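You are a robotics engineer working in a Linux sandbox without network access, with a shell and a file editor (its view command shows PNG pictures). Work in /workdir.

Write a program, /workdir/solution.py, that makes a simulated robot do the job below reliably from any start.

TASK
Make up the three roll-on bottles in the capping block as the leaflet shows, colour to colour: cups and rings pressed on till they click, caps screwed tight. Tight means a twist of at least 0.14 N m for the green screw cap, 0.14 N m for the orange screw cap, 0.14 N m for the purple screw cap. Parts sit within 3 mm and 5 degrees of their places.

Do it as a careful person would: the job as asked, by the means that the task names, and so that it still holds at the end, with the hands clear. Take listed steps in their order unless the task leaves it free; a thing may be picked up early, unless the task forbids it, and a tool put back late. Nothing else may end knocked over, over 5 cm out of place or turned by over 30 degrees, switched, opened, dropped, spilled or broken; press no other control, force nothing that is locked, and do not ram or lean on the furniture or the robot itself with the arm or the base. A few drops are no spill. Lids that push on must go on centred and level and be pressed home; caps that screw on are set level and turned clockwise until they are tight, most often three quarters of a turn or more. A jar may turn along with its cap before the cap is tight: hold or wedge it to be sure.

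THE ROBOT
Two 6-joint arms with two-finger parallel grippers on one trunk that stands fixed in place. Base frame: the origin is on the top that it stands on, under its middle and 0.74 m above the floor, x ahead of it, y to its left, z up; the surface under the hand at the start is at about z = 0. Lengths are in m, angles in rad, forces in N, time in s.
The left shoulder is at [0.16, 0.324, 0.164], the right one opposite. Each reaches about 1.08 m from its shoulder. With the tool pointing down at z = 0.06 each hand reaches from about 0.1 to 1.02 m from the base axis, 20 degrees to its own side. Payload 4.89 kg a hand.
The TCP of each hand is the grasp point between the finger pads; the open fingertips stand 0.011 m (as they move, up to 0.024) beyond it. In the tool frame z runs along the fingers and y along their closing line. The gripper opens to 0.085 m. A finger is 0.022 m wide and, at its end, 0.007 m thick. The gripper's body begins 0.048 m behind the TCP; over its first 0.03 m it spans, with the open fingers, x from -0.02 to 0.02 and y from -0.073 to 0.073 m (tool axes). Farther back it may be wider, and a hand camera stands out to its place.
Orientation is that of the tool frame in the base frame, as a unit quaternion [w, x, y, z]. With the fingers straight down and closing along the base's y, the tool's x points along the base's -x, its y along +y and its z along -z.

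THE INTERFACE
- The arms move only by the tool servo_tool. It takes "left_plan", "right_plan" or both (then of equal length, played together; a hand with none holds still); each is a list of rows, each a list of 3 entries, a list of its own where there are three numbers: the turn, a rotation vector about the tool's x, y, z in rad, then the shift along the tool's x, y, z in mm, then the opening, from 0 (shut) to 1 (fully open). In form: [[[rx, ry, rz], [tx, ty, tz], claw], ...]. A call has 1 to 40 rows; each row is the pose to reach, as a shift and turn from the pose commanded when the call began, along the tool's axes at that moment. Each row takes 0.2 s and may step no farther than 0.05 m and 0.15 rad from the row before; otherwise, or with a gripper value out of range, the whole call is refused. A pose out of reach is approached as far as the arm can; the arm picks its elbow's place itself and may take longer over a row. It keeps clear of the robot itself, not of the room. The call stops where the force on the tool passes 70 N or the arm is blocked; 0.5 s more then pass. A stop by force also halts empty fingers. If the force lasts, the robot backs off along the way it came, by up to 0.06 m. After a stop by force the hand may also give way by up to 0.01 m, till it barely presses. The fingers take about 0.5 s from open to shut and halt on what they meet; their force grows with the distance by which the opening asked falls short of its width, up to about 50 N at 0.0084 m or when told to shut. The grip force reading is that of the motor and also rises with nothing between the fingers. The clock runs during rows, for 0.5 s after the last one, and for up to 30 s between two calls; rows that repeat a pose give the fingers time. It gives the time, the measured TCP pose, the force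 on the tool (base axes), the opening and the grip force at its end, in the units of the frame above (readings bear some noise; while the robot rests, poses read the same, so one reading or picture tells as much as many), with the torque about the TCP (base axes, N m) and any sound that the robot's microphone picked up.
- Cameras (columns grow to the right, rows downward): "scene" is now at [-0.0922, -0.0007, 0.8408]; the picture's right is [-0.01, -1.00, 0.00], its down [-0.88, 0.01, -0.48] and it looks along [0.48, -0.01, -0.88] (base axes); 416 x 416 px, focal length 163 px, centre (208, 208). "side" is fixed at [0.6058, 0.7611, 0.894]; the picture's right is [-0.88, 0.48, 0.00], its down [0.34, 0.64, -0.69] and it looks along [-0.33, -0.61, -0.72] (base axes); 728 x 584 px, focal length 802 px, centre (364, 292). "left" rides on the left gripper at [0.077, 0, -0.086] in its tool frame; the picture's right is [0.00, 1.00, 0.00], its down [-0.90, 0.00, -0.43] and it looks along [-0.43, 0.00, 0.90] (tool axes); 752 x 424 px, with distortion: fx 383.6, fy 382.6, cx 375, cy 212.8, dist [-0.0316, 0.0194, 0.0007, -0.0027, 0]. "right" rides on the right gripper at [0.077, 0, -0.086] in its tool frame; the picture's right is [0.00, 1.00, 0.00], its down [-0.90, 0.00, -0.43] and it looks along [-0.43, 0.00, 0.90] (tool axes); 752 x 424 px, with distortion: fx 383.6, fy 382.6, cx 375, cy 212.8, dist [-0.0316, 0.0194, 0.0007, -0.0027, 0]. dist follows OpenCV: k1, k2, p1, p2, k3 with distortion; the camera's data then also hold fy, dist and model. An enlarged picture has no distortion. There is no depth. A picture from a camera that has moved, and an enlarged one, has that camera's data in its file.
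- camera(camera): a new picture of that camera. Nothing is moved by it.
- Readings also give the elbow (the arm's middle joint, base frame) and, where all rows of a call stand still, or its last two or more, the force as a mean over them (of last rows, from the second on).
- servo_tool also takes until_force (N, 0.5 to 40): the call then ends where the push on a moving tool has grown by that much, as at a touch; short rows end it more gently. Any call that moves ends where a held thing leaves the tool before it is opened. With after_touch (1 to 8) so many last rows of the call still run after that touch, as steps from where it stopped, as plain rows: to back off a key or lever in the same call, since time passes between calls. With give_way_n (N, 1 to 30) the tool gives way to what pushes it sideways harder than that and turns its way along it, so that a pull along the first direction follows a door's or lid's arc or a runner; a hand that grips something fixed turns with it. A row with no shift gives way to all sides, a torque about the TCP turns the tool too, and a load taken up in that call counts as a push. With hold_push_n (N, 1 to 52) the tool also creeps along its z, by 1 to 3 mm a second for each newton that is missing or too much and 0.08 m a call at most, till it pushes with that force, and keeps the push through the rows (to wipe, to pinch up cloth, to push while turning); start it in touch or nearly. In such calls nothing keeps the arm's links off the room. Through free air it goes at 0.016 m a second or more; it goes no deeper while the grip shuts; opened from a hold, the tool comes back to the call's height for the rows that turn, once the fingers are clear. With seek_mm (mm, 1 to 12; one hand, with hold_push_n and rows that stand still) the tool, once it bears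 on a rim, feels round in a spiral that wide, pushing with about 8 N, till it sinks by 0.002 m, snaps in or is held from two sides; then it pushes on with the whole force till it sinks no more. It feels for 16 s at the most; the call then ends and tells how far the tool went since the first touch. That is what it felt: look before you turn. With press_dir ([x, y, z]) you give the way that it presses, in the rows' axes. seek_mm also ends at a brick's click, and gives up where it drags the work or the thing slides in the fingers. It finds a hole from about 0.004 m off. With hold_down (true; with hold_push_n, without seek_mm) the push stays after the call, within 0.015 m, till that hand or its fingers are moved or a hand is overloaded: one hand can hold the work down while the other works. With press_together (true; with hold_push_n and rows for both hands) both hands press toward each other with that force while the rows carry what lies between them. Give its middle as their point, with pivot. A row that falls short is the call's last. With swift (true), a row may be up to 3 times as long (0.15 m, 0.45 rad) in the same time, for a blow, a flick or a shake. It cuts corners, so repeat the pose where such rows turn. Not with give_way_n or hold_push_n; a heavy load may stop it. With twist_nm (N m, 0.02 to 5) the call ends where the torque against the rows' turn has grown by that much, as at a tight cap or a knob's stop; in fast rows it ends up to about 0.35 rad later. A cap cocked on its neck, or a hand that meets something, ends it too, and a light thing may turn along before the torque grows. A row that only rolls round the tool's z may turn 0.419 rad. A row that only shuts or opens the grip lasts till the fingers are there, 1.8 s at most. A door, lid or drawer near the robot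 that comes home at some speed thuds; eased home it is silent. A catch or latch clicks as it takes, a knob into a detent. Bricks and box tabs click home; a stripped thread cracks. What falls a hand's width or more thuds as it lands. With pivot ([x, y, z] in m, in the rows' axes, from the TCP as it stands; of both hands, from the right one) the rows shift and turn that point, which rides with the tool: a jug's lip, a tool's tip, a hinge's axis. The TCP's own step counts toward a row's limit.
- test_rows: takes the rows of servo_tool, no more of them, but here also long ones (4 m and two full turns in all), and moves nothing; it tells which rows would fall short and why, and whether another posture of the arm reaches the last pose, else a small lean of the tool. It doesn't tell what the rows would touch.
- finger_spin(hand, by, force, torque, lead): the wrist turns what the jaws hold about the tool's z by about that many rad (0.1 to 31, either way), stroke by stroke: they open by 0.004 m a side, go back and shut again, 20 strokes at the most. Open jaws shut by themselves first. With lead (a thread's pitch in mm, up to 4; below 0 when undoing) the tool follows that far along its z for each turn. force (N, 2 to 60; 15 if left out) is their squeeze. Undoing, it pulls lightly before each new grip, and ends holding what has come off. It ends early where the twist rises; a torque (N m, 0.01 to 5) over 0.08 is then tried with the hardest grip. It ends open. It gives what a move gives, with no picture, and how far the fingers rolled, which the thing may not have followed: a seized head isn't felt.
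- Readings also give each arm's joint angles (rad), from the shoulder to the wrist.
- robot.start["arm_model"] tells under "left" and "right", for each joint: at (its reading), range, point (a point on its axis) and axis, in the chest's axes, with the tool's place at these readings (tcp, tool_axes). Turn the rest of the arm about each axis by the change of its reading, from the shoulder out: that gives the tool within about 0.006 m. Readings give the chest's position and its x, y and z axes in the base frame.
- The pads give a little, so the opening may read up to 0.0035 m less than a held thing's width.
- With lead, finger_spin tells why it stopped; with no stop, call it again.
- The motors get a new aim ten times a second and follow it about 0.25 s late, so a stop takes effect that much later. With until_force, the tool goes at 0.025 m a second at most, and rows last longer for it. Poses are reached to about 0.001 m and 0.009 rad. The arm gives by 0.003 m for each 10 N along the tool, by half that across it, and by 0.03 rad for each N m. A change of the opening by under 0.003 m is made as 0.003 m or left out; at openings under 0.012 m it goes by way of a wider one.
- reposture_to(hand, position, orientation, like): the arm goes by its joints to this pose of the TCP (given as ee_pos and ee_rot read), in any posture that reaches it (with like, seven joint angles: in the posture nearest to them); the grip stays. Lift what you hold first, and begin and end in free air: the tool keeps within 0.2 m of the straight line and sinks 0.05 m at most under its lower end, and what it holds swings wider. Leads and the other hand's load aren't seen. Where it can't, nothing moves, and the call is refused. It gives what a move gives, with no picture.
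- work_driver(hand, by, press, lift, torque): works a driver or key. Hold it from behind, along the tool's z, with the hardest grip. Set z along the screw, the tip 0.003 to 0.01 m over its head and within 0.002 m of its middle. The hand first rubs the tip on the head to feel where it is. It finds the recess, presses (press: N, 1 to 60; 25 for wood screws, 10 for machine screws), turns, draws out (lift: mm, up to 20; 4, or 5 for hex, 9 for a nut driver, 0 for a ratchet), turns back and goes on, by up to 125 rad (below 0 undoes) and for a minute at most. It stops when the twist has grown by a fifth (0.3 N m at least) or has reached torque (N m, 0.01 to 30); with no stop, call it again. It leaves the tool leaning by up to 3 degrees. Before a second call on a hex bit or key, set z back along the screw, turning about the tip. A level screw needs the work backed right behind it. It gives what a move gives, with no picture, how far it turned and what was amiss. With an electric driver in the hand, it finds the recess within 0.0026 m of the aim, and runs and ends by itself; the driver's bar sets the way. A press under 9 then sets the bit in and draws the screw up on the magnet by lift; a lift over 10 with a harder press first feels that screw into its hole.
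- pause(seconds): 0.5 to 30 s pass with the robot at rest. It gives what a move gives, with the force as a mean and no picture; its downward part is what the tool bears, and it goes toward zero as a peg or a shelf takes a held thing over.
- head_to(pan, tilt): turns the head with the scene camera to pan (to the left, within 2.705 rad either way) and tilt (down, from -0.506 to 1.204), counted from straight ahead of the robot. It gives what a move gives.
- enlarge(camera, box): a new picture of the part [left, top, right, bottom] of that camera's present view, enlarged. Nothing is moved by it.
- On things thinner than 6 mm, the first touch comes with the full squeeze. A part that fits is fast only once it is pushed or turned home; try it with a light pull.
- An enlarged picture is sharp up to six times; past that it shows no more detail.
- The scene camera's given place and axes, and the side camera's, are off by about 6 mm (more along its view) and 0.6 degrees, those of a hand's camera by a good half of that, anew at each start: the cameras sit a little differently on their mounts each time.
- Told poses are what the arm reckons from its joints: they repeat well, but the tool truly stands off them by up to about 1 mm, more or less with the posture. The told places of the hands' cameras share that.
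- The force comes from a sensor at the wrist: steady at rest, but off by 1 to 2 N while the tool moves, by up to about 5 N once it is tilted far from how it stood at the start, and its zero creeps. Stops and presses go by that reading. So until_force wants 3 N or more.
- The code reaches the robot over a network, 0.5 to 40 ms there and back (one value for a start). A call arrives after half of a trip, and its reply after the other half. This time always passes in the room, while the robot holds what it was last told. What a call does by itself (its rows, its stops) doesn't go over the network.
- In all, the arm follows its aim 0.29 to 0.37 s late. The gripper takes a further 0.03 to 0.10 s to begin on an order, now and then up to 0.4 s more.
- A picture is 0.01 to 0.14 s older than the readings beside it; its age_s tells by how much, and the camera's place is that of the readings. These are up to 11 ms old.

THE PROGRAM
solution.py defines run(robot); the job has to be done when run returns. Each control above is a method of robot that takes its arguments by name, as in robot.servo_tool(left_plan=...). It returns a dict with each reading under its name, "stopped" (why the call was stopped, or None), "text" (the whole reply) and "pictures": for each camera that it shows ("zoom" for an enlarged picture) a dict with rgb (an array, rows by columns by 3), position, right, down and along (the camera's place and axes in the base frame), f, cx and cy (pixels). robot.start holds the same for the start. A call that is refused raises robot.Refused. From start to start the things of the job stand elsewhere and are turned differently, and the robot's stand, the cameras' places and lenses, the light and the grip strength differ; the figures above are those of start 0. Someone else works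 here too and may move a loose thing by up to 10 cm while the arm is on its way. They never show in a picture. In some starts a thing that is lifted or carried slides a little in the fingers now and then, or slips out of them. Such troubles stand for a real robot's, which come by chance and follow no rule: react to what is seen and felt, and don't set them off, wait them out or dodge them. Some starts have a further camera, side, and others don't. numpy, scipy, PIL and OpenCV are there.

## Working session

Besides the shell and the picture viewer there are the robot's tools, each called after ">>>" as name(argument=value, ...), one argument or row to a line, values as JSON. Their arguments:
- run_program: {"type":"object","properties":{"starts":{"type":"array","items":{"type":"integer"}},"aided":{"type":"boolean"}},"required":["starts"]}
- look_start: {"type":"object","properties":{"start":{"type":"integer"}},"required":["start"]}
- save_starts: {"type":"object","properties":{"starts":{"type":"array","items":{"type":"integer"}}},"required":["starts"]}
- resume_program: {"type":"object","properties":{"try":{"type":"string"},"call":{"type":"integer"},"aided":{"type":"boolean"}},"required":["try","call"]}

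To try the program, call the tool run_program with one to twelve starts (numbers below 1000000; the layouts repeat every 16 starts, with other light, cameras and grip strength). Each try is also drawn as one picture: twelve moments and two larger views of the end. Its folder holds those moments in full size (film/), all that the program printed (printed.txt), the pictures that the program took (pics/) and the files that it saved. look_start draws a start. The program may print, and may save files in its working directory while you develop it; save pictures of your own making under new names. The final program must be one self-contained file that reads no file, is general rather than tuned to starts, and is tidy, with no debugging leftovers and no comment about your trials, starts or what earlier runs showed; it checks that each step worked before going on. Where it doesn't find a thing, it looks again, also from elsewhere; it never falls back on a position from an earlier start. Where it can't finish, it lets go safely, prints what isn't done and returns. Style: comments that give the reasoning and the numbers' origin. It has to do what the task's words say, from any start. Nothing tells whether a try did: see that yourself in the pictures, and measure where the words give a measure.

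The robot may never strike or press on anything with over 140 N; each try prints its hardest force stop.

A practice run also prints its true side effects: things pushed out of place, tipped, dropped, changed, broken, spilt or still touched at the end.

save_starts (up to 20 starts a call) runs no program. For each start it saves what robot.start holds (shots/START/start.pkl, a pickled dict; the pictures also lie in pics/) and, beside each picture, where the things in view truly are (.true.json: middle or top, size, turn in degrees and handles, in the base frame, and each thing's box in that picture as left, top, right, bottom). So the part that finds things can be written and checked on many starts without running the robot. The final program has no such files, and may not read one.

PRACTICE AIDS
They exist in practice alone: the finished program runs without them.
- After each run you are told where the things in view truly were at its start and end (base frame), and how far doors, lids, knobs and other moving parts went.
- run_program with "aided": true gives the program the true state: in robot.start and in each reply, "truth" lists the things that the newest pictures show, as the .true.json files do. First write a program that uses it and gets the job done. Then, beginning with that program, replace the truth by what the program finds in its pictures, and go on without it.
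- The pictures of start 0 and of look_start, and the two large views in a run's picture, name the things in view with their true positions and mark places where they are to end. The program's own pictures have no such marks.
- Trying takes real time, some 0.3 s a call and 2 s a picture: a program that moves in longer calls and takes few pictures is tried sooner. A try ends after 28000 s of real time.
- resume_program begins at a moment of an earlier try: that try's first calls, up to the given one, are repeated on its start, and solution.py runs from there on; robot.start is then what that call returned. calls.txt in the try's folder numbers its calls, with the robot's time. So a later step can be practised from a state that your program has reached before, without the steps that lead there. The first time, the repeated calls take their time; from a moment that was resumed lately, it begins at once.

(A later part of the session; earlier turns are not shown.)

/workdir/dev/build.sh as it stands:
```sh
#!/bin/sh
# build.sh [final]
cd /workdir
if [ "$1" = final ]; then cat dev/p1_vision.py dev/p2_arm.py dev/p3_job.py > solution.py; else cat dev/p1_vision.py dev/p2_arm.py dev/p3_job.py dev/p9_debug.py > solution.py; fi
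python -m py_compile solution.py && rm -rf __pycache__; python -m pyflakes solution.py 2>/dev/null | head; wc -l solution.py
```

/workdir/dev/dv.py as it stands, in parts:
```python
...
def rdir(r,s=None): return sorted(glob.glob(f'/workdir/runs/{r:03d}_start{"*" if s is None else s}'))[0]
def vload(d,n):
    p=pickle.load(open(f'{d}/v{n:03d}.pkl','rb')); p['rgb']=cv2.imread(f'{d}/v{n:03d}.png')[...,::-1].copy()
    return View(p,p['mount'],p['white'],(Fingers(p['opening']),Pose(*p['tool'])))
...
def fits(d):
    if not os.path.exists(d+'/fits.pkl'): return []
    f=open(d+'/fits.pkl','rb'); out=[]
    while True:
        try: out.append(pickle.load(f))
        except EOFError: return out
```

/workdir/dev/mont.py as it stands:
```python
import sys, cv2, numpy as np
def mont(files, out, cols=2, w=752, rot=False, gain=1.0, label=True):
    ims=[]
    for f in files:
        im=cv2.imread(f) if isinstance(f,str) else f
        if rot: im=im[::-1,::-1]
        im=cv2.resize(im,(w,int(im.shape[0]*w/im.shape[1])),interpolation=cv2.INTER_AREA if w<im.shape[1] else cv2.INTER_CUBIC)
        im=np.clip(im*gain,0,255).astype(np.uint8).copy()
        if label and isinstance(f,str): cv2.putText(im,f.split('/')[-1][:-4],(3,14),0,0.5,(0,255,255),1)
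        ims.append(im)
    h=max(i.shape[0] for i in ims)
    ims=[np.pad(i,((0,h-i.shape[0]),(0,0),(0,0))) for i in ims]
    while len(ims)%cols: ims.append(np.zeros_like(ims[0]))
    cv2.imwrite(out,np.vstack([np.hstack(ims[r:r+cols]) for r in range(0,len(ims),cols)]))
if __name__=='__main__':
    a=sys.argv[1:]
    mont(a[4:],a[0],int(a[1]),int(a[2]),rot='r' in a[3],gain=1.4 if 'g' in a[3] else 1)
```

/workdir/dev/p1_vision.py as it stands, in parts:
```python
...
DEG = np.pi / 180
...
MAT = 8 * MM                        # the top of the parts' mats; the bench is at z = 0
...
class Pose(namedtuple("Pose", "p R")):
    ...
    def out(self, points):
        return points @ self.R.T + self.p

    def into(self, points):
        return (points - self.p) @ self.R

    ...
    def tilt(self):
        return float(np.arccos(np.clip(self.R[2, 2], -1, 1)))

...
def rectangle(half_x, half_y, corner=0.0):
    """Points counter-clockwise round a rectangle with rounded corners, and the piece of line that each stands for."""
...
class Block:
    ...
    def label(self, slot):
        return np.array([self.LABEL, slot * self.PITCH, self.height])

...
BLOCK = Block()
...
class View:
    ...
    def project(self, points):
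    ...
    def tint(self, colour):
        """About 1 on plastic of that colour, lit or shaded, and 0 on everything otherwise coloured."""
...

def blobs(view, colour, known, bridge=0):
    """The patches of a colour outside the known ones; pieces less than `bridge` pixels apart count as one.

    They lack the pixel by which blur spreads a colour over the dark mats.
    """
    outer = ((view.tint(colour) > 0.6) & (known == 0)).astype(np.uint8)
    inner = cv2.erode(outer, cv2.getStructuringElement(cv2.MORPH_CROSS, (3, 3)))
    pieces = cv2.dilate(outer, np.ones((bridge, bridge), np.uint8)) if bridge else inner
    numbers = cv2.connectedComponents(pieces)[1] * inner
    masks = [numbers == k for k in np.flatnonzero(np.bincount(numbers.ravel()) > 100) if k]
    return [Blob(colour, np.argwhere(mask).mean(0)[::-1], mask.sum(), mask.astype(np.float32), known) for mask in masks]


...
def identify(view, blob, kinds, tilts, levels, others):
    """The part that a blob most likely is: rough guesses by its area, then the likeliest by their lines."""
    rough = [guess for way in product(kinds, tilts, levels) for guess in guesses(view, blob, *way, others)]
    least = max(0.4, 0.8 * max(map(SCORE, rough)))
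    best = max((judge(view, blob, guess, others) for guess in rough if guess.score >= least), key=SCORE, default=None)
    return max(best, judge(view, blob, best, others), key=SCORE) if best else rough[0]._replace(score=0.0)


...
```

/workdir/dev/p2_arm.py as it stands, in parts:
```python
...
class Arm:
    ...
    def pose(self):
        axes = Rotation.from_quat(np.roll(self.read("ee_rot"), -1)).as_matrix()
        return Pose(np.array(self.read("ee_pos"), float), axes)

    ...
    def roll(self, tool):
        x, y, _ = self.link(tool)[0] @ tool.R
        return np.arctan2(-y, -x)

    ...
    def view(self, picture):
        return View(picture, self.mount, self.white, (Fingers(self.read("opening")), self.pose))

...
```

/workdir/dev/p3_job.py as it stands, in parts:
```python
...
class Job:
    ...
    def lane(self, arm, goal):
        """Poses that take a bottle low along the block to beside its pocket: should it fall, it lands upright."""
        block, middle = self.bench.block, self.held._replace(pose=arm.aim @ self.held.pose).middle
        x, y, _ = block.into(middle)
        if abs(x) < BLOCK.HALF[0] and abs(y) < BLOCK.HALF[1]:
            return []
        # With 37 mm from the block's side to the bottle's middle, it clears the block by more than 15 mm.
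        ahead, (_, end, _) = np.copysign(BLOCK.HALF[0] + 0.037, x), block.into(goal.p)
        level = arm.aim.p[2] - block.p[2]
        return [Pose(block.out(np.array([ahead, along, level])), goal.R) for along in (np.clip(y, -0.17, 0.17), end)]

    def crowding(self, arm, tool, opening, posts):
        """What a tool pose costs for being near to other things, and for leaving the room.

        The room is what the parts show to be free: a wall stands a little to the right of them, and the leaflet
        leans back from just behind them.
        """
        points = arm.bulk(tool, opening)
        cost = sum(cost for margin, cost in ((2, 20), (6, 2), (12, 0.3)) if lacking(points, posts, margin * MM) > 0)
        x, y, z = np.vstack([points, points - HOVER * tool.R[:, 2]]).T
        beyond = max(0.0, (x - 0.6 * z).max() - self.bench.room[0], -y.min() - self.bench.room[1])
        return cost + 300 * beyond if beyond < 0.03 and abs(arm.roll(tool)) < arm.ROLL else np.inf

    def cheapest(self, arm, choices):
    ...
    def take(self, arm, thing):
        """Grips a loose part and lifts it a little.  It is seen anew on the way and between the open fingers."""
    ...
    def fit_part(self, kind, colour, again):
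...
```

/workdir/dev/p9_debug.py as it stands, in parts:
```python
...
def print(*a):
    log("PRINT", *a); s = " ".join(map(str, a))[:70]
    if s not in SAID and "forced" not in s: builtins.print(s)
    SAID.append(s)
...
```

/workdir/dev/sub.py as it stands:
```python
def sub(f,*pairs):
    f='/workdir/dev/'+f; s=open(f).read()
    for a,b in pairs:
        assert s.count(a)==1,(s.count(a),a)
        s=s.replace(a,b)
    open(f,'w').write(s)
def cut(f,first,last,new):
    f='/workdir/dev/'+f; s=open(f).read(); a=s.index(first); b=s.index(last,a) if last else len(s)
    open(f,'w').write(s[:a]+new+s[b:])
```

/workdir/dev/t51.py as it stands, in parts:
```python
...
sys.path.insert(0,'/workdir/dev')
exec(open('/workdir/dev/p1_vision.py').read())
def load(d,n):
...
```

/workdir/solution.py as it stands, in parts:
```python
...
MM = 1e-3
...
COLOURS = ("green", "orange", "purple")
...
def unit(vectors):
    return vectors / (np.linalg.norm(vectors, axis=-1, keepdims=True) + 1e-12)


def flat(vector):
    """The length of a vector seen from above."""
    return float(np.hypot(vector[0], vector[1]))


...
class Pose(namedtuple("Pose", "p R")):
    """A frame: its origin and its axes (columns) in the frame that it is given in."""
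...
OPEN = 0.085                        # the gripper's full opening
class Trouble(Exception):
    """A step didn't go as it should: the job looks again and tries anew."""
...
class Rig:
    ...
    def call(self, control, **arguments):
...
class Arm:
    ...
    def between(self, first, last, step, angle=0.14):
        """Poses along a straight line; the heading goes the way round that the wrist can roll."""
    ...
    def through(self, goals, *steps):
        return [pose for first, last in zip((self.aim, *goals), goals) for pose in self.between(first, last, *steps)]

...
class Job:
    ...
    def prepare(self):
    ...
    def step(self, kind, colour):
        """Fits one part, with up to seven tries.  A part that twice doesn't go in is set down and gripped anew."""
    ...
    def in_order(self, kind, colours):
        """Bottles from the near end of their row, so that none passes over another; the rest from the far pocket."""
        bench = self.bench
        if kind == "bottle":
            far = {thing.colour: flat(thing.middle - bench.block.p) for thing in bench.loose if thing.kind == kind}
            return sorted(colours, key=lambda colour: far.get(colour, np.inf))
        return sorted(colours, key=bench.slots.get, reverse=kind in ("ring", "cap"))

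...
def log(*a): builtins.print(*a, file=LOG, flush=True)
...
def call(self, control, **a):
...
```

```bash
cd /workdir && for s in 025_start105 025_start107 024_start1 024_start54 024_start67 024_start7; do echo == $s; n=$(grep -n "left the tool" runs/$s/log.txt | head -1 | cut -d: -f1); tail -n +$n runs/$s/log.txt | grep -E "left the tool|NEW|GONE|PRINT|examine\(|take\(|set_down|fell_in_place ->|set_in" | sed -e 's/^ *//' -e 's/  */ /g' -e 's/ j7=.*//' | awk '{print} /^set_in/{exit}' | cut -c1-130; done
```

```text
== 025_start105
#53 l t=120/196 n=19 [426.9 165.8 113.8] h=6 l=0
PRINT green bottle: it has slipped out of the fingers
NEW <green bottle [411.8 221.8 7.7] h=13.3 lean=[-0. -0.] mid=[411.8 221.8 47.7] tilt=0 s=0.92 ?>
fell_in_place -> False [0.0s]
examine(left, <green bottle [411.8 221.8 7.7] h=13.3 lean=[-0. -0.] mid=[411.8 221.8 47.7] tilt=0 s=0.92 ?>)
NEW <green bottle [411.8 221.9 7.8] h=13.2 lean=[-0. -0.] mid=[411.8 221.9 47.8] tilt=0 s=1.06 ?>
take(left, <green bottle [411.9 221.8 7.8] h=13.1 lean=[ 0. -0.] mid=[411.9 221.8 47.8] tilt=0 s=1.16>)
set_in(left, green)
== 025_start107
#36 l t=80/141 n=17 [440.8 -25.9 130.8] h=0 l=-0
PRINT orange bottle: it has slipped out of the fingers
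NEW <orange bottle [439.7 34. -0.3] h=-0.0 lean=[-0. -0.] mid=[439.7 34. 39.7] tilt=0 s=1.20 ?>
fell_in_place -> False [0.0s]
examine(left, <orange bottle [439.7 34. -0.3] h=-0.0 lean=[-0. -0.] mid=[439.7 34. 39.7] tilt=0 s=1.20 ?>)
NEW <orange bottle [439.5 33.9 -0.5] h=-0.4 lean=[-0. -0.] mid=[439.5 33.9 39.5] tilt=0 s=1.32 ?>
take(left, <orange bottle [439.5 33.8 -0.4] h=-0.3 lean=[ 0. -0.] mid=[439.5 33.8 39.6] tilt=0 s=1.34>)
set_in(left, orange)
== 024_start1
#35 l t=74/101 n=8 [410.5 200.4 105.4] h=2 l=-0
PRINT orange bottle: it has slipped out of the fingers
NEW <orange bottle [410.7 199.9 7.9] h=2.3 lean=[-0. -0.] mid=[410.7 199.9 47.9] tilt=0 s=1.43 ?>
fell_in_place -> False [0.0s]
examine(left, <orange bottle [410.7 199.9 7.9] h=2.3 lean=[-0. -0.] mid=[410.7 199.9 47.9] tilt=0 s=1.43 ?>)
NEW <orange bottle [410.9 200. 7.9] h=2.4 lean=[-0. -0.] mid=[410.9 200. 47.9] tilt=0 s=1.50 ?>
take(left, <orange bottle [411. 199.9 7.9] h=2.2 lean=[ 0. -0.] mid=[411. 199.9 47.9] tilt=0 s=1.48>)
set_in(left, orange)
== 024_start54
#40 l t=83/108 n=5 [346.5 -49.7 124.3] h=-0 l=-0
PRINT orange bottle: it has slipped out of the fingers
NEW <orange bottle [345.8 -51.2 13.6] h=0.1 lean=[ 0. -0.] mid=[345.8 -51.2 53.6] tilt=0 s=1.34 ?>
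fell_in_place -> True [12.0s]
take(left, <green bottle [414.7 251.1 8. ] h=3.8 lean=[-0. -0.] mid=[414.7 251.1 48. ] tilt=0 s=0.80>)
set_in(left, green)
== 024_start67
#55 l t=113/135 n=18 [395.5 78.3 144.7] h=0 l=-0
PRINT green bottle: it has slipped out of the fingers
NEW <green bottle [440.7 107.4 -0.5] h=0.9 lean=[-0. 0.] mid=[440.7 107.4 39.5] tilt=0 s=0.84 ?>
fell_in_place -> False [0.0s]
examine(left, <green bottle [440.7 107.4 -0.5] h=0.9 lean=[-0. 0.] mid=[440.7 107.4 39.5] tilt=0 s=0.84 ?>)
NEW <green bottle [440.2 107.2 0.2] h=0.2 lean=[-0. 0.] mid=[440.2 107.2 40.2] tilt=0 s=0.84 ?>
take(left, <green bottle [440.2 107.1 0.2] h=0.6 lean=[-0. -0.] mid=[440.2 107.1 40.2] tilt=0 s=0.88>)
set_in(left, green)
== 024_start7
#71 l t=137/161 n=8 [448.2 376.5 106.9] h=5 l=0
PRINT purple bottle: it has slipped out of the fingers
NEW <purple bottle [448.1 371.7 8.2] h=5.4 lean=[ 0. -0.] mid=[448.1 371.7 48.2] tilt=0 s=1.07 ?>
fell_in_place -> False [0.0s]
examine(left, <purple bottle [448.1 371.7 8.2] h=5.4 lean=[ 0. -0.] mid=[448.1 371.7 48.2] tilt=0 s=1.07 ?>)
NEW <purple bottle [448.2 371.8 8.1] h=5.4 lean=[-0. -0.] mid=[448.2 371.8 48.1] tilt=0 s=1.12 ?>
take(left, <purple bottle [448.2 371.8 8. ] h=5.2 lean=[ 0. -0.] mid=[448.2 371.8 48. ] tilt=0 s=1.22>)
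set_in(left, purple)
```

```bash
cd /workdir && cat > dev/p8_edge.py <<'E'

# ================= development only: bottles released while crossing the block
_travel = Job.travel; DROPS = {}
def travel(self, arm, *goals):
    if not (self.held and self.held.kind == "bottle" and len(goals) == 3 and self.held.colour not in DROPS): return _travel(self, arm, *goals)
    DROPS[self.held.colour] = 1
    rng = np.random.default_rng(int(abs(self.left.mount[0]) * 1e9) % 100000 + len(DROPS))
    got = []; arm.go = lambda *g, **k: got.extend(g); _travel(self, arm, *goals); del arm.go
    poses = arm.through(got, 0.035); want = rng.uniform(0.005, 0.075)
    k = next(i for i, q in enumerate(poses) if flat(q.p - goals[-1].p) < want or i == len(poses) - 1)
    head = poses[:k] + arm.between(poses[k - 1], poses[k], 0.035)
    spot = goals[-1].p + unit((poses[k - 1].p - goals[-1].p)) * want
    plan = poses[:k] + [Pose(spot, poses[k].R)]
    if rng.random() < 0.5: plan += [plan[-1]] * 2
    tail = arm.between(plan[-1], goals[-1], 0.025)[:2]; tail += [tail[-1]] * 3
    rows = arm.rows(plan + tail); R = rows[arm.side + "_plan"]
    for r in R[len(plan) - 1:]: r[2] = (arm.claw + 0.009) / OPEN
    self.rig.call("servo_tool", **rows); arm.claw += 0.009; arm.aim, arm.free_moves = arm.pose, 0
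    log("FORCED DROP bottle", self.held.colour, f"{want/MM:.0f} mm before")
    raise Trouble("forced drop")
Job.travel = travel
def do(self, left_to_do):
    self.prepare()
    for colour in self.in_order("bottle", COLOURS):
        if self.step("bottle", colour): left_to_do[colour].clear()
Job.do = do
E
sh dev/build.sh; cat dev/p8_edge.py >> solution.py; python -m py_compile solution.py
```

```text
1729 solution.py
```

>>> run_program(
  starts=[112,113,115,119,122,125],
  aided=true,
)

```text
start 112: the program ran to its end; ended at 5145 s after 554 calls; force stops 0; side effects: none; picture: runs/026_start112/film.png
truly, at the start (base frame, m): green roll-on bottle middle [0.419, 0.235, 0.048], turned -92.0 degrees; roller ball middle [0.266, 0.348, 0.022], turned 170.0 degrees; orange roll-on bottle middle [0.405, 0.152, 0.048], turned -111.0 degrees; roller ball middle [0.252, 0.264, 0.022], turned 170.0 degrees; purple roll-on bottle middle [0.434, 0.319, 0.048], turned -96.0 degrees; roller ball middle [0.237, 0.181, 0.022], turned 170.0 degrees; green ball cup middle [0.321, 0.166, 0.018], turned -100.0 degrees; green snap ring middle [0.309, -0.415, 0.014], turned -88.0 degrees; green screw cap middle [0.416, -0.327, 0.03], turned -88.0 degrees; orange ball cup middle [0.35, 0.334, 0.018], turned -100.0 degrees; orange snap ring middle [0.303, -0.245, 0.014], turned -88.0 degrees; orange screw cap middle [0.418, -0.412, 0.03], turned -88.0 degrees; purple ball cup middle [0.336, 0.25, 0.018], turned -100.0 degrees; purple snap ring middle [0.306, -0.33, 0.014], turned -88.0 degrees; purple screw cap middle [0.413, -0.242, 0.03], turned -88.0 degrees; leaflet middle [0.607, 0.042, 0.133], turned -91.0 degrees
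truly, at the end (base frame, m): green roll-on bottle middle [0.345, 0.028, 0.054], turned -90.0 degrees; roller ball middle [0.266, 0.348, 0.022], turned 170.0 degrees; orange roll-on bottle middle [0.345, -0.05, 0.054], turned -90.0 degrees; roller ball middle [0.252, 0.264, 0.022], turned 170.0 degrees; purple roll-on bottle middle [0.315, -0.125, 0.053], turned -80.0 degrees; roller ball middle [0.237, 0.181, 0.022], turned 170.0 degrees; green ball cup middle [0.321, 0.166, 0.018], turned -100.0 degrees; green snap ring middle [0.309, -0.415, 0.014], turned -88.0 degrees; green screw cap middle [0.416, -0.327, 0.03], turned -88.0 degrees; orange ball cup middle [0.35, 0.334, 0.018], turned -100.0 degrees; orange snap ring middle [0.303, -0.245, 0.014], turned -88.0 degrees; orange screw cap middle [0.418, -0.412, 0.03], turned -88.0 degrees; purple ball cup middle [0.336, 0.25, 0.018], turned -100.0 degrees; purple snap ring middle [0.306, -0.33, 0.014], turned -88.0 degrees; purple screw cap middle [0.413, -0.242, 0.03], turned -88.0 degrees; capping block middle [0.345, -0.05, 0.018], turned -90.0 degrees
orange bottle: it has slipped out of the fingers
purple bottle: it can't be stood up
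purple bottle: how it lies can't be made out
green: done
orange: done
purple: not done: bottle, cup, ball, ring, cap

start 113: the program ran to its end; ended at 774 s after 255 calls; force stops 0; side effects: none; picture: runs/026_start113/film.png
truly, at the start (base frame, m): green roll-on bottle middle [0.391, 0.284, 0.048], turned -69.0 degrees; roller ball middle [0.206, 0.328, 0.022], turned -167.0 degrees; orange roll-on bottle middle [0.41, 0.201, 0.048], turned -88.0 degrees; roller ball middle [0.226, 0.245, 0.022], turned -167.0 degrees; purple roll-on bottle middle [0.372, 0.367, 0.048], turned -73.0 degrees; roller ball middle [0.245, 0.163, 0.022], turned -167.0 degrees; green ball cup middle [0.327, 0.182, 0.018], turned -77.0 degrees; green snap ring middle [0.302, -0.433, 0.014], turned -89.0 degrees; green screw cap middle [0.411, -0.347, 0.03], turned -89.0 degrees; orange ball cup middle [0.289, 0.347, 0.018], turned -77.0 degrees; orange snap ring middle [0.3, -0.263, 0.014], turned -89.0 degrees; orange screw cap middle [0.412, -0.432, 0.03], turned -89.0 degrees; purple ball cup middle [0.308, 0.265, 0.018], turned -77.0 degrees; purple snap ring middle [0.301, -0.348, 0.014], turned -89.0 degrees; purple screw cap middle [0.41, -0.262, 0.03], turned -89.0 degrees; leaflet middle [0.605, 0.095, 0.133], turned -93.0 degrees
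truly, at the end (base frame, m): green roll-on bottle middle [0.47, -0.041, 0.017], turned 173.0 degrees; roller ball middle [0.206, 0.328, 0.022], turned -167.0 degrees; orange roll-on bottle middle [0.345, -0.05, 0.054], turned -90.0 degrees; roller ball middle [0.226, 0.245, 0.022], turned -167.0 degrees; purple roll-on bottle middle [0.346, -0.128, 0.054], turned -90.0 degrees; roller ball middle [0.245, 0.163, 0.022], turned -167.0 degrees; green ball cup middle [0.328, 0.182, 0.018], turned -77.0 degrees; green snap ring middle [0.302, -0.433, 0.014], turned -89.0 degrees; green screw cap middle [0.411, -0.347, 0.03], turned -89.0 degrees; orange ball cup middle [0.289, 0.347, 0.018], turned -77.0 degrees; orange snap ring middle [0.3, -0.263, 0.014], turned -89.0 degrees; orange screw cap middle [0.412, -0.432, 0.03], turned -89.0 degrees; purple ball cup middle [0.308, 0.265, 0.018], turned -77.0 degrees; purple snap ring middle [0.301, -0.348, 0.014], turned -89.0 degrees; purple screw cap middle [0.41, -0.262, 0.03], turned -89.0 degrees; capping block middle [0.345, -0.05, 0.018], turned -90.0 degrees
green bottle: it is out of reach
green: not done: bottle, cup, ball, ring, cap
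orange: done
purple: done

start 115: the program ran to its end; ended at 959 s after 277 calls; force stops 0; side effects: none; picture: runs/026_start115/film.png
truly, at the start (base frame, m): green roll-on bottle middle [0.413, 0.321, 0.048], turned -82.0 degrees; roller ball middle [0.243, 0.407, 0.022], turned 180.0 degrees; orange roll-on bottle middle [0.412, 0.236, 0.048], turned -101.0 degrees; roller ball middle [0.243, 0.322, 0.022], turned 180.0 degrees; purple roll-on bottle middle [0.413, 0.406, 0.048], turned -86.0 degrees; roller ball middle [0.243, 0.237, 0.022], turned 180.0 degrees; green ball cup middle [0.328, 0.237, 0.018], turned -90.0 degrees; green snap ring middle [0.281, -0.398, 0.014], turned -82.0 degrees; green screw cap middle [0.378, -0.299, 0.03], turned -82.0 degrees; orange ball cup middle [0.328, 0.407, 0.018], turned -90.0 degrees; orange snap ring middle [0.257, -0.23, 0.014], turned -82.0 degrees; orange screw cap middle [0.39, -0.383, 0.03], turned -82.0 degrees; purple ball cup middle [0.328, 0.322, 0.018], turned -90.0 degrees; purple snap ring middle [0.269, -0.314, 0.014], turned -82.0 degrees; purple screw cap middle [0.366, -0.214, 0.03], turned -82.0 degrees; capping block middle [0.345, 0.0, 0.018], turned -90.0 degrees
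truly, at the end (base frame, m): green roll-on bottle middle [0.511, -0.118, 0.023], turned 24.0 degrees; roller ball middle [0.243, 0.407, 0.022], turned 180.0 degrees; orange roll-on bottle middle [0.346, 0.0, 0.054], turned -90.0 degrees; roller ball middle [0.243, 0.322, 0.022], turned 180.0 degrees; purple roll-on bottle middle [0.346, -0.078, 0.054], turned -90.0 degrees; roller ball middle [0.243, 0.237, 0.022], turned 180.0 degrees; green ball cup middle [0.328, 0.237, 0.018], turned -90.0 degrees; green snap ring middle [0.281, -0.398, 0.014], turned -82.0 degrees; green screw cap middle [0.378, -0.299, 0.03], turned -82.0 degrees; orange ball cup middle [0.328, 0.407, 0.018], turned -90.0 degrees; orange snap ring middle [0.257, -0.23, 0.014], turned -82.0 degrees; orange screw cap middle [0.39, -0.383, 0.03], turned -82.0 degrees; purple ball cup middle [0.328, 0.322, 0.018], turned -90.0 degrees; purple snap ring middle [0.269, -0.314, 0.014], turned -82.0 degrees; purple screw cap middle [0.366, -0.214, 0.03], turned -82.0 degrees; capping block middle [0.345, 0.0, 0.018], turned -90.0 degrees
green bottle: it is out of reach
green: not done: bottle, cup, ball, ring, cap
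orange: done
purple: done

start 119: the program ran to its end; ended at 1588 s after 213 calls; force stops 0; side effects: none; picture: runs/026_start119/film.png
truly, at the start (base frame, m): green roll-on bottle middle [0.449, 0.291, 0.048], turned -81.0 degrees; roller ball middle [0.277, 0.373, 0.022], turned -179.0 degrees; orange roll-on bottle middle [0.45, 0.206, 0.048], turned -100.0 degrees; roller ball middle [0.279, 0.288, 0.022], turned -179.0 degrees; purple roll-on bottle middle [0.447, 0.376, 0.048], turned -85.0 degrees; roller ball middle [0.28, 0.203, 0.022], turned -179.0 degrees; green ball cup middle [0.365, 0.205, 0.018], turned -89.0 degrees; green snap ring middle [0.328, -0.431, 0.014], turned -85.0 degrees; green screw cap middle [0.43, -0.337, 0.03], turned -85.0 degrees; orange ball cup middle [0.362, 0.375, 0.018], turned -89.0 degrees; orange snap ring middle [0.313, -0.262, 0.014], turned -85.0 degrees; orange screw cap middle [0.437, -0.422, 0.03], turned -85.0 degrees; purple ball cup middle [0.364, 0.29, 0.018], turned -89.0 degrees; purple snap ring middle [0.32, -0.347, 0.014], turned -85.0 degrees; purple screw cap middle [0.422, -0.252, 0.03], turned -85.0 degrees; parts board middle [0.38, -0.341, 0.004], turned -85.0 degrees
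truly, at the end (base frame, m): green roll-on bottle middle [0.345, 0.028, 0.054], turned -90.0 degrees; roller ball middle [0.277, 0.373, 0.022], turned -179.0 degrees; orange roll-on bottle middle [0.318, -0.047, 0.053], turned -83.0 degrees; roller ball middle [0.279, 0.288, 0.022], turned -179.0 degrees; purple roll-on bottle middle [0.345, -0.128, 0.054], turned -90.0 degrees; roller ball middle [0.28, 0.203, 0.022], turned -179.0 degrees; green ball cup middle [0.365, 0.205, 0.018], turned -89.0 degrees; green snap ring middle [0.328, -0.431, 0.014], turned -85.0 degrees; green screw cap middle [0.43, -0.337, 0.03], turned -85.0 degrees; orange ball cup middle [0.362, 0.375, 0.018], turned -89.0 degrees; orange snap ring middle [0.313, -0.262, 0.014], turned -85.0 degrees; orange screw cap middle [0.437, -0.422, 0.03], turned -85.0 degrees; purple ball cup middle [0.364, 0.29, 0.018], turned -89.0 degrees; purple snap ring middle [0.32, -0.347, 0.014], turned -85.0 degrees; purple screw cap middle [0.422, -0.252, 0.03], turned -85.0 degrees; capping block middle [0.345, -0.05, 0.018], turned -90.0 degrees
orange bottle: how it lies can't be made out
green: done
orange: not done: bottle, cup, ball, ring, cap
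purple: done

start 122: the program ran to its end; ended at 690 s after 207 calls; force stops 0; side effects: none; picture: runs/026_start122/film.png
truly, at the start (base frame, m): green roll-on bottle middle [0.442, 0.172, 0.048], turned -85.0 degrees; roller ball middle [0.277, 0.266, 0.022], turned 177.0 degrees; orange roll-on bottle middle [0.438, 0.087, 0.048], turned -104.0 degrees; roller ball middle [0.273, 0.181, 0.022], turned 177.0 degrees; purple roll-on bottle middle [0.447, 0.257, 0.048], turned -89.0 degrees; roller ball middle [0.268, 0.096, 0.022], turned 177.0 degrees; green ball cup middle [0.353, 0.092, 0.018], turned -93.0 degrees; green snap ring middle [0.28, -0.468, 0.014], turned -87.0 degrees; green screw cap middle [0.385, -0.377, 0.03], turned -87.0 degrees; orange ball cup middle [0.362, 0.261, 0.018], turned -93.0 degrees; orange snap ring middle [0.27, -0.299, 0.014], turned -87.0 degrees; orange screw cap middle [0.39, -0.462, 0.03], turned -87.0 degrees; purple ball cup middle [0.357, 0.176, 0.018], turned -93.0 degrees; purple snap ring middle [0.275, -0.383, 0.014], turned -87.0 degrees; purple screw cap middle [0.38, -0.293, 0.03], turned -87.0 degrees; parts board middle [0.335, -0.38, 0.004], turned -87.0 degrees
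truly, at the end (base frame, m): green roll-on bottle middle [0.345, -0.022, 0.054], turned -90.0 degrees; roller ball middle [0.277, 0.266, 0.022], turned 177.0 degrees; orange roll-on bottle middle [0.345, -0.1, 0.054], turned -90.0 degrees; roller ball middle [0.273, 0.181, 0.022], turned 177.0 degrees; purple roll-on bottle middle [0.518, -0.246, 0.017], turned -136.0 degrees; roller ball middle [0.268, 0.096, 0.022], turned 177.0 degrees; green ball cup middle [0.353, 0.092, 0.018], turned -93.0 degrees; green snap ring middle [0.28, -0.468, 0.014], turned -87.0 degrees; green screw cap middle [0.385, -0.378, 0.03], turned -87.0 degrees; orange ball cup middle [0.362, 0.261, 0.018], turned -93.0 degrees; orange snap ring middle [0.27, -0.299, 0.014], turned -87.0 degrees; orange screw cap middle [0.389, -0.462, 0.03], turned -87.0 degrees; purple ball cup middle [0.357, 0.176, 0.018], turned -93.0 degrees; purple snap ring middle [0.275, -0.384, 0.014], turned -87.0 degrees; purple screw cap middle [0.38, -0.293, 0.03], turned -87.0 degrees; leaflet middle [0.609, 0.004, 0.133], turned -88.0 degrees
purple bottle: it is out of reach
green: done
orange: done
purple: not done: bottle, cup, ball, ring, cap

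start 125: the program ran to its end; ended at 763 s after 211 calls; force stops 0; side effects: none; picture: runs/026_start125/film.png
truly, at the start (base frame, m): green roll-on bottle middle [0.439, 0.244, 0.048], turned -89.0 degrees; roller ball middle [0.28, 0.348, 0.022], turned 173.0 degrees; orange roll-on bottle middle [0.429, 0.16, 0.048], turned -108.0 degrees; roller ball middle [0.27, 0.264, 0.022], turned 173.0 degrees; purple roll-on bottle middle [0.449, 0.329, 0.048], turned -93.0 degrees; roller ball middle [0.26, 0.179, 0.022], turned 173.0 degrees; green ball cup middle [0.345, 0.169, 0.018], turned -97.0 degrees; green snap ring middle [0.336, -0.437, 0.014], turned -86.0 degrees; green screw cap middle [0.44, -0.344, 0.03], turned -86.0 degrees; orange ball cup middle [0.364, 0.338, 0.018], turned -97.0 degrees; orange snap ring middle [0.324, -0.267, 0.014], turned -86.0 degrees; orange screw cap middle [0.446, -0.429, 0.03], turned -86.0 degrees; purple ball cup middle [0.354, 0.254, 0.018], turned -97.0 degrees; purple snap ring middle [0.33, -0.352, 0.014], turned -86.0 degrees; purple screw cap middle [0.433, -0.259, 0.03], turned -86.0 degrees; leaflet middle [0.61, 0.025, 0.133], turned -90.0 degrees
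truly, at the end (base frame, m): green roll-on bottle middle [0.345, 0.028, 0.054], turned -90.0 degrees; roller ball middle [0.28, 0.348, 0.022], turned 173.0 degrees; orange roll-on bottle middle [0.345, -0.051, 0.054], turned -90.0 degrees; roller ball middle [0.27, 0.264, 0.022], turned 173.0 degrees; purple roll-on bottle middle [0.344, -0.128, 0.054], turned -90.0 degrees; roller ball middle [0.26, 0.179, 0.022], turned 173.0 degrees; green ball cup middle [0.345, 0.169, 0.018], turned -97.0 degrees; green snap ring middle [0.336, -0.437, 0.014], turned -86.0 degrees; green screw cap middle [0.44, -0.344, 0.03], turned -86.0 degrees; orange ball cup middle [0.364, 0.338, 0.018], turned -97.0 degrees; orange snap ring middle [0.324, -0.267, 0.014], turned -86.0 degrees; orange screw cap middle [0.446, -0.429, 0.03], turned -86.0 degrees; purple ball cup middle [0.354, 0.254, 0.018], turned -97.0 degrees; purple snap ring middle [0.33, -0.352, 0.014], turned -86.0 degrees; purple screw cap middle [0.433, -0.259, 0.03], turned -86.0 degrees; capping block middle [0.345, -0.05, 0.018], turned -90.0 degrees
green: done
orange: done
purple: done
```

```bash
cd /workdir; python - <<'E'
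import glob,re
for d in sorted(glob.glob('runs/026_start*')):
    L=[l.strip() for l in open(d+'/log.txt')]
    for i,l in enumerate(L):
        if l.startswith('FORCED'):
            c=l.split()[3]
            t=next((x for x in L[i:] if f'truth {c} roll-on' in x),'')
            end=next((k for k in range(i,len(L)) if L[k].startswith('fit_part(') and c not in L[k]),len(L))
            print(d[-3:],l[19:],'|',re.sub(r'.*bottle ','',t),'| takes',sum(x.startswith('take(') for x in L[i:end]),[x[6:].split(': ')[1][:22] for x in L[i:end] if x.startswith('PRINT') and 'bottle:' in x and 'forced' not in x][:3])
E
cat dev/t43.py dev/t44.py
```

```text
112 orange 43 mm before | [0.459, -0.051, 0.017] yaw -90.0 tilt 90 z [0.0, 0.033] | takes 7 ['it has slipped out of ', 'it has slipped out of ']
112 green 30 mm before | [0.375, 0.029, 0.076] yaw -91.0 tilt 0 z [0.036, 0.116] | takes 1 []
112 purple 21 mm before | [0.315, -0.125, 0.053] yaw -80.0 tilt 90 z [0.036, 0.069] | takes 0 ["it can't be stood up", "how it lies can't be m", "how it lies can't be m"]
113 orange 24 mm before | [0.459, -0.052, 0.017] yaw -41.0 tilt 90 z [0.0, 0.033] | takes 4 []
113 green 63 mm before | [0.47, -0.041, 0.017] yaw 173.0 tilt 90 z [0.0, 0.033] | takes 6 ['it is out of reach', 'it is out of reach', 'it is out of reach']
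113 purple 73 mm before | [0.472, -0.132, 0.017] yaw -104.0 tilt 90 z [0.0, 0.033] | takes 3 []
115 orange 67 mm before | [0.464, -0.067, 0.017] yaw -143.0 tilt 90 z [0.0, 0.033] | takes 3 []
115 green 74 mm before | [0.511, -0.118, 0.023] yaw 24.0 tilt 90 z [-0.003, 0.049] | takes 0 ['it is out of reach', 'it is out of reach', 'it is out of reach']
115 purple 20 mm before | [0.372, -0.078, 0.076] yaw -90.0 tilt 0 z [0.036, 0.116] | takes 1 []
119 orange 8 mm before | [0.318, -0.047, 0.053] yaw -83.0 tilt 90 z [0.036, 0.069] | takes 0 ["how it lies can't be m", "how it lies can't be m", "how it lies can't be m"]
119 green 62 mm before | [0.423, 0.027, 0.04] yaw -90.0 tilt 0 z [0.0, 0.08] | takes 1 []
119 purple 53 mm before | [0.421, -0.126, 0.04] yaw -89.0 tilt 0 z [0.0, 0.08] | takes 1 []
122 orange 35 mm before | [0.458, -0.12, 0.017] yaw -119.0 tilt 90 z [0.0, 0.033] | takes 3 []
122 green 53 mm before | [0.446, -0.101, 0.023] yaw -165.0 tilt 90 z [-0.003, 0.049] | takes 3 []
122 purple 72 mm before | [0.518, -0.246, 0.017] yaw -136.0 tilt 90 z [0.0, 0.033] | takes 6 ['it is out of reach', 'it is out of reach', 'it is out of reach']
125 orange 34 mm before | [0.472, -0.054, 0.017] yaw -85.0 tilt 90 z [0.0, 0.033] | takes 3 []
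125 green 20 mm before | [0.365, 0.029, 0.076] yaw -90.0 tilt 0 z [0.036, 0.116] | takes 1 []
125 purple 74 mm before | [0.464, -0.134, 0.017] yaw -95.0 tilt 90 z [0.0, 0.033] | takes 3 []
from dv import *
import re
ims=[]
for a in sys.argv[2:]:
    s,n=map(int,a.split(':')); v=vload(rdir(int(sys.argv[1]),s),n); im=cv2.resize(v.rgb[...,::-1].astype(np.uint8),(500,282)); cv2.putText(im,a,(3,14),0,0.5,(0,255,255),1); ims.append(im)
while len(ims)%3: ims.append(ims[0]*0)
cv2.imwrite('/workdir/view/a.png',np.vstack([np.hstack(ims[i:i+3]) for i in range(0,len(ims),3)]))
# identify on logged zooms: run start:view:colour:kind ...
from dv import *
from multiprocessing import Pool
def one(a):
    s,n,c,k=a.split(':'); d=rdir(int(sys.argv[1]),int(s)); v=vload(d,int(n)); T=[t for t in v.picture['truth'] if t['name'].startswith(c) and k in t['name']][0]
    B=Pose(*[o for f in fits(d) for o in f['others'] if o[0]=='block'][0][1]); t0=time.time()
    m=np.zeros(v.rgb.shape[:2],np.uint8); cv2.fillConvexPoly(m,cv2.convexHull(np.round(v.project(B.out(BLOCK.label(dict(green=1,orange=0,purple=-1)[c])+rectangle(.011,.032)[0]))).astype(np.int32)),1)
    b=max(blobs(v,c,m,3),key=lambda b:b.area); t=identify(v,b,[k],range(0,181,30),(MAT/2,.02,.036),[(BLOCK,B)])
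    return f"{a} e{np.linalg.norm(t.middle-T['centre'])*1000:.1f} dt{t.pose.tilt()/DEG-T['tilt']:.0f} s{t.score:.2f} {time.time()-t0:.0f}s"
if __name__=='__main__': print('\n'.join(Pool(2).map(one,sys.argv[2:],1)))
```

```bash
cd /workdir && for s in 112 119; do c=$([ $s = 112 ] && echo purple || echo orange); n=$(grep -n "FORCED DROP bottle $c" runs/026_start$s/log.txt | cut -d: -f1); tail -n +$n runs/026_start$s/log.txt | grep -E "recognise|GONE|examine\(|PRINT" | sed -e 's/^ *//' -e 's/  */ /g' -e 's/bottle \[[-0-9. ]*\] h=[-0-9.]* lean=\[[-0-9. ]*\]//g' | head -14 | cut -c1-170; echo; done
```

```text
PRINT purple bottle: forced drop
recognise view230 purple ['bottle'] -> [<purple  mid=[ 297.6 -130.9 70. ] tilt=0 s=0.25>] [65.2s]
recognise view234 purple ['bottle'] -> [<purple  mid=[ 288.1 -125.6 56.9] tilt=89 s=0.29>, <purple  mid=[ 330.6 -120.5 46.8] tilt=92 s=0.28>] [72.8s]
examine(left, <purple  mid=[ 288.1 -125.6 56.9] tilt=89 s=0.29 ?>)
recognise view237 purple ['bottle'] -> [<purple  mid=[ 287.6 -133.2 42.9] tilt=0 s=0.08>] [79.1s]
recognise view239 purple ['bottle'] -> [<purple  mid=[ 288.4 -105.9 78.4] tilt=28 s=0.26>, <purple  mid=[ 330.1 -117.5 49.7] tilt=90 s=0.20>] [71.1s]
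examine(left, <purple  mid=[ 288.4 -105.9 78.4] tilt=28 s=0.26 ?>)
recognise view242 purple ['bottle'] -> [<purple  mid=[ 297.8 -126. 37.7] tilt=16 s=0.14>] [66.2s]
recognise view244 purple ['bottle'] -> [<purple  mid=[ 287.7 -127. 54.2] tilt=91 s=0.20>, <purple  mid=[ 330.9 -121.1 46.5] tilt=91 s=0.30>] [77.6s]
examine(left, <purple  mid=[ 330.9 -121.1 46.5] tilt=91 s=0.30 ?>)
recognise view247 purple ['bottle'] -> [<purple  mid=[ 296.8 -125.6 45.1] tilt=0 s=0.11>, <purple  mid=[ 341.6 -119.2 29.4] tilt=78 s=0.03>] [69.2s]
recognise view249 purple ['bottle'] -> [<purple  mid=[ 281.4 -133. 40. ] tilt=62 s=0.16>, <purple  mid=[323.8 -95. 81.2] tilt=27 s=0.16>] [69.5s]
examine(left, <purple  mid=[323.8 -95. 81.2] tilt=27 s=0.16 ?>)
recognise view252 purple ['bottle'] -> [<purple  mid=[ 297.6 -126.1 48.1] tilt=0 s=0.16>, <purple  mid=[ 340.7 -118.6 22.2] tilt=84 s=0.05>] [78.7s]

PRINT orange bottle: forced drop
recognise view42 orange ['bottle'] -> [<orange  mid=[297.1 -42.6 36.5] tilt=0 s=0.18>, <orange  mid=[332. -45.1 53.9] tilt=91 s=0.18>] [210.9s]
recognise view46 orange ['bottle'] -> [<orange  mid=[299.3 -31.1 75.3] tilt=30 s=0.32>, <orange  mid=[331.9 -51.6 43.1] tilt=91 s=0.17>] [124.4s]
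examine(left, <orange  mid=[299.3 -31.1 75.3] tilt=30 s=0.32 ?>)
recognise view49 orange ['bottle'] -> [<orange  mid=[283.7 -46.9 54.6] tilt=180 s=0.06>, <orange  mid=[332.1 -44.9 53.3] tilt=90 s=0.26>] [150.2s]
examine(left, <orange  mid=[332.1 -44.9 53.3] tilt=90 s=0.26 ?>)
recognise view52 orange ['bottle'] -> [<orange  mid=[295.7 -54. 46.5] tilt=0 s=0.13>, <orange  mid=[331.7 -45.1 53.6] tilt=92 s=0.16>] [142.7s]
recognise view53 orange ['bottle'] -> [<orange  mid=[297.8 -43.7 44.2] tilt=0 s=0.09>, <orange  mid=[332.2 -45.1 53.4] tilt=91 s=0.16>] [172.9s]
PRINT orange bottle: how it lies can't be made out
recognise view56 orange ['bottle'] -> [<orange  mid=[297.3 -40.1 41.1] tilt=16 s=0.17>, <orange  mid=[332.3 -45.2 53.6] tilt=90 s=0.18>] [156.1s]
recognise view60 orange ['bottle'] -> [<orange  mid=[298.9 -73.5 33.1] tilt=47 s=0.15>, <orange  mid=[331.8 -51.9 42.8] tilt=92 s=0.18>] [74.5s]
examine(left, <orange  mid=[331.8 -51.9 42.8] tilt=92 s=0.18 ?>)
recognise view63 orange ['bottle'] -> [<orange  mid=[295.9 -55.3 43.6] tilt=0 s=0.10>, <orange  mid=[331.8 -45.2 53.5] tilt=91 s=0.12>] [161.8s]
recognise view65 orange ['bottle'] -> [<orange  mid=[297.3 -28.6 76.1] tilt=29 s=0.19>, <orange  mid=[331.9 -51.2 44.1] tilt=91 s=0.18>] [84.7s]
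```

```bash
cd /workdir/dev && python t43.py 26 112:230 112:234 112:237 119:42 119:46 119:49; grep -h "truth purple roll" ../runs/026_start112/log.txt | tail -1; cat dv.py | head -40
```

```text
    #552    truth purple roll-on bottle [0.315, -0.125, 0.053] yaw -80.0 tilt 90 z [0.036, 0.069]
import os; os.environ['OPENBLAS_NUM_THREADS']='1'
import pickle,sys,time,glob,json; sys.path.insert(0,'/workdir/dev')
from p1_vision import *
import p1_vision as PV
from mont import mont
np.set_printoptions(suppress=True,precision=2,linewidth=200)
def mnt(*a): return np.r_[np.array(a[:3])*MM,np.array(a[3:])*DEG]
M={(0,'left'):mnt(-0.79,0.28,-1.51,-0.1,0.19,0.28),(0,'right'):mnt(-2.2,-0.59,3.19,0,0.1,0.2),(3,'left'):mnt(-0.36,-1.05,0.52,-0.09,-0.13,-0.27),(3,'right'):mnt(0.54,-2.94,-2.36,-0.1,0.31,-0.31),(6,'left'):mnt(0.78,0.32,1.78,0.16,-0.39,-0.29),(6,'right'):mnt(-1.58,-0.34,7.37,-0.18,0.36,0.54)}
def load(f,hand,m=np.zeros(6),white=None,opening=0.085):
    p=pickle.load(open(f'/workdir/runs/{f}.pkl','rb'))
    v=View(p,m,white_of(p['rgb']) if white is None else white,(Fingers(opening),Pose(*p['pose'][hand]))); v.pic=p; return v
def overlay(v,solids,others=(),size=480,gain=1.6,A=None):
    if A is None: A=v.project(v.lines(solids,others)[0])
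    if len(A)==0: A=v.project(solids[0][1].out(np.array([[0,0,0],[.02,.02,.02]])))
    c=(A.min(0)+A.max(0))/2; h=max((A.max(0)-A.min(0)).max()*0.65,20); s=size/2/h
    im=cv2.warpAffine(np.clip((v.rgb/255)**0.75*255*gain/1.3,0,255).astype(np.uint8),np.array([[s,0,size/2-s*c[0]],[0,s,size/2-s*c[1]]]),(size,size),flags=cv2.INTER_CUBIC)[...,::-1].copy()
    for u in (A-c)*s+size/2: cv2.circle(im,tuple(np.round(u*8).astype(int)),8,(0,255,255),-1,shift=3)
    return im
def truth(s):
    T={}
    for f in glob.glob(f'/workdir/shots/{s%16}/pics/*true.json'):
        d=json.load(open(f))
        for t in (d if isinstance(d,list) else d.get('things',d)): T[t['name']+str(t['centre'])]=t
    return list(T.values())
def rdir(r,s=None): return sorted(glob.glob(f'/workdir/runs/{r:03d}_start{"*" if s is None else s}'))[0]
def vload(d,n):
    p=pickle.load(open(f'{d}/v{n:03d}.pkl','rb')); p['rgb']=cv2.imread(f'{d}/v{n:03d}.png')[...,::-1].copy()
    return View(p,p['mount'],p['white'],(Fingers(p['opening']),Pose(*p['tool'])))
def sol(L): return [(BLOCK if k=='block' else SHAPES[k],Pose(*p)) for k,p in L]
def fits(d):
    if not os.path.exists(d+'/fits.pkl'): return []
    f=open(d+'/fits.pkl','rb'); out=[]
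    while True:
        try: out.append(pickle.load(f))
        except EOFError: return out
```

View /workdir/view/a.png

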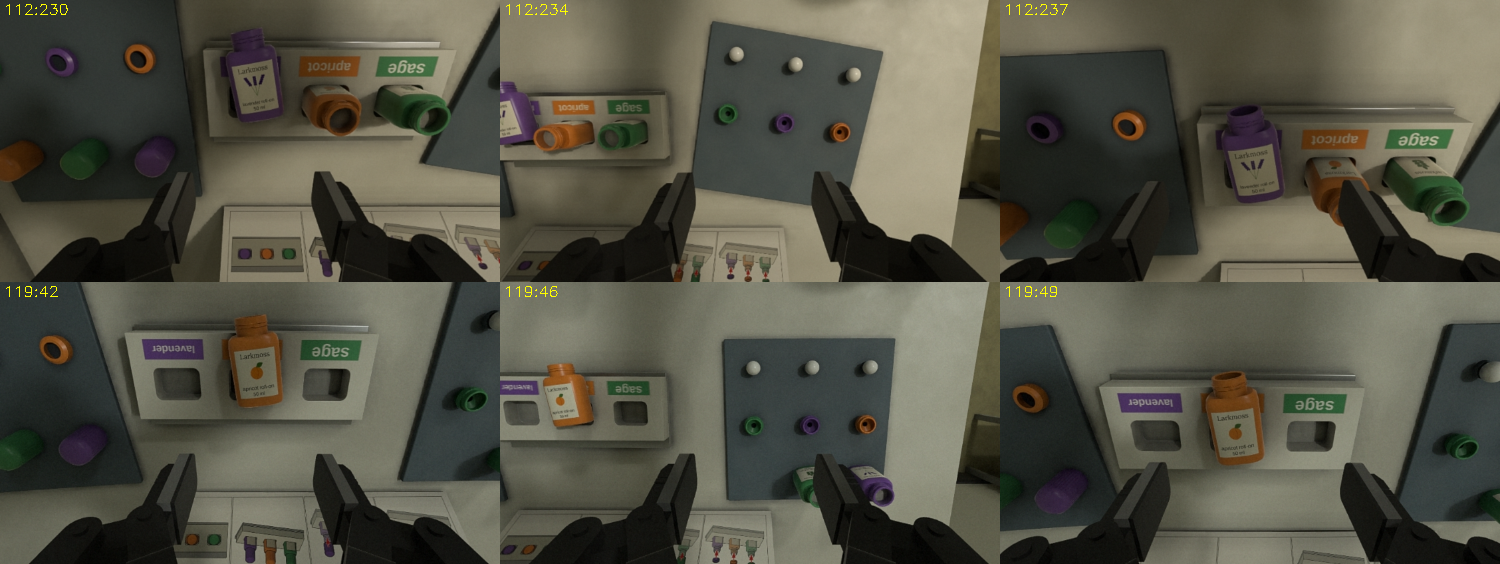

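```bash
cd /workdir && python - <<'E'
import sys; sys.path.insert(0,'dev')
from sub import *
cut('p1_vision.py','def blobs(','    numbers = cv2.conn','''def blobs(view, colour, known, bridge=0):
    """The patches of a colour outside the known ones, less the pixel by which blur spreads it over the dark mats.

    With a `bridge`, pieces count as one if they are less than so many pixels apart, or joined by a known patch.
    """
    outer = (view.tint(colour) > 0.6).astype(np.uint8)
    inner = cv2.erode(outer * (known == 0), cv2.getStructuringElement(cv2.MORPH_CROSS, (3, 3)))
    pieces = cv2.dilate(outer, np.ones((bridge, bridge), np.uint8)) if bridge else inner
''')
E
cat > dev/t45.py <<'E'
# identify on logged views: run start:view:colour:x,y,z ...
from dv import *
from multiprocessing import Pool
def one(a):
    s,n,c,T=a.split(':'); d=rdir(int(sys.argv[1]),int(s)); v=vload(d,int(n)); T=np.array(T.split(','),float)*MM
    B=Pose(*[o for f in fits(d) for o in f['others'] if o[0]=='block'][0][1]); t0=time.time()
    m=np.zeros(v.rgb.shape[:2],np.uint8); cv2.fillConvexPoly(m,cv2.convexHull(np.round(v.project(B.out(BLOCK.label(dict(green=1,orange=0,purple=-1)[c])+rectangle(.011,.032)[0]))).astype(np.int32)),1); m=cv2.dilate(m,np.ones((7,7),np.uint8))
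    b=min(blobs(v,c,m,3),key=lambda b:np.linalg.norm(b.centre-v.project(T))); t=identify(v,b,['bottle'],range(0,181,30),(MAT/2,.02,.036),[(BLOCK,B)])
    return f"{a} e{(t.middle-T)*1000} tilt{t.pose.tilt()/DEG:.0f} s{t.score:.2f} {time.time()-t0:.0f}s"
if __name__=='__main__': print('\n'.join(Pool(2).map(one,sys.argv[2:],1)))
E
cd dev; grep -h "#[0-9]* enlarge" ../runs/026_start119/log.txt | head -3; python t45.py 26 112:230:purple:315,-125,53 112:234:purple:315,-125,53 112:237:purple:315,-125,53 119:42:orange:318,-47,53 119:46:orange:318,-47,53 119:49:orange:318,-47,53 119:53:orange:318,-47,53
```

```text
        #32 enlarge left
        #35 enlarge left
        #44 enlarge left
112:230:purple:315,-125,53 e[-0.53  0.56  0.91] tilt89 s0.82 31s
112:234:purple:315,-125,53 e[-0.01 -4.22 -4.95] tilt88 s0.71 30s
112:237:purple:315,-125,53 e[-0.93  0.56  0.74] tilt89 s0.58 29s
119:42:orange:318,-47,53 e[-0.94  0.01  0.3 ] tilt90 s0.93 27s
119:46:orange:318,-47,53 e[-0.87 -3.58 -5.47] tilt89 s1.27 32s
119:49:orange:318,-47,53 e[-1.42  0.1   0.52] tilt89 s0.82 25s
119:53:orange:318,-47,53 e[-0.72 -0.02  0.02] tilt92 s0.80 24s
```

```bash
cd /workdir && python - <<'E'
import sys; sys.path.insert(0,'dev')
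from sub import *
sub('p3_job.py',
('''        # With 37 mm from the block's side to the bottle's middle, it clears the block by more than 15 mm.
        ahead, (_, end, _) = np.copysign(BLOCK.HALF[0] + 0.037, x), block.into(goal.p)''',
'''        # With 40 mm from the block's side to the bottle's middle, `travel` has no need to lift it over the block.
        ahead, (_, end, _) = np.copysign(BLOCK.HALF[0] + 0.04, x), block.into(goal.p)'''),
('''        The room is what the parts show to be free: a wall stands a little to the right of them, and the leaflet
        leans back from just behind them.
''','''        The room is what the parts show to be free: a wall stands a little to the right of them, and the leaflet
        leans back from just behind them.  There only the fingers come near, and they go by feel, so they may go farther.
'''.replace("so they may go farther.","so may go farther.")),
('''        beyond = max(0.0, (x - 0.6 * z).max() - self.bench.room[0], -y.min() - self.bench.room[1])
        return cost + 300 * beyond if beyond < 0.03 and abs(arm.roll(tool)) < arm.ROLL else np.inf
''','''        ahead, right = (x - 0.6 * z).max() - self.bench.room[0], -y.min() - self.bench.room[1]
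        allowed = ahead < 0.08 and right < 0.03 and abs(arm.roll(tool)) < arm.ROLL
        return cost + 300 * max(0.0, ahead, right) if allowed else np.inf
'''))
E
sh dev/build.sh; cat dev/p8_edge.py >> solution.py; python -m py_compile solution.py; awk 'length>120{print FILENAME": "FNR}' dev/p1_vision.py dev/p2_arm.py dev/p3_job.py
```

```text
1730 solution.py
```

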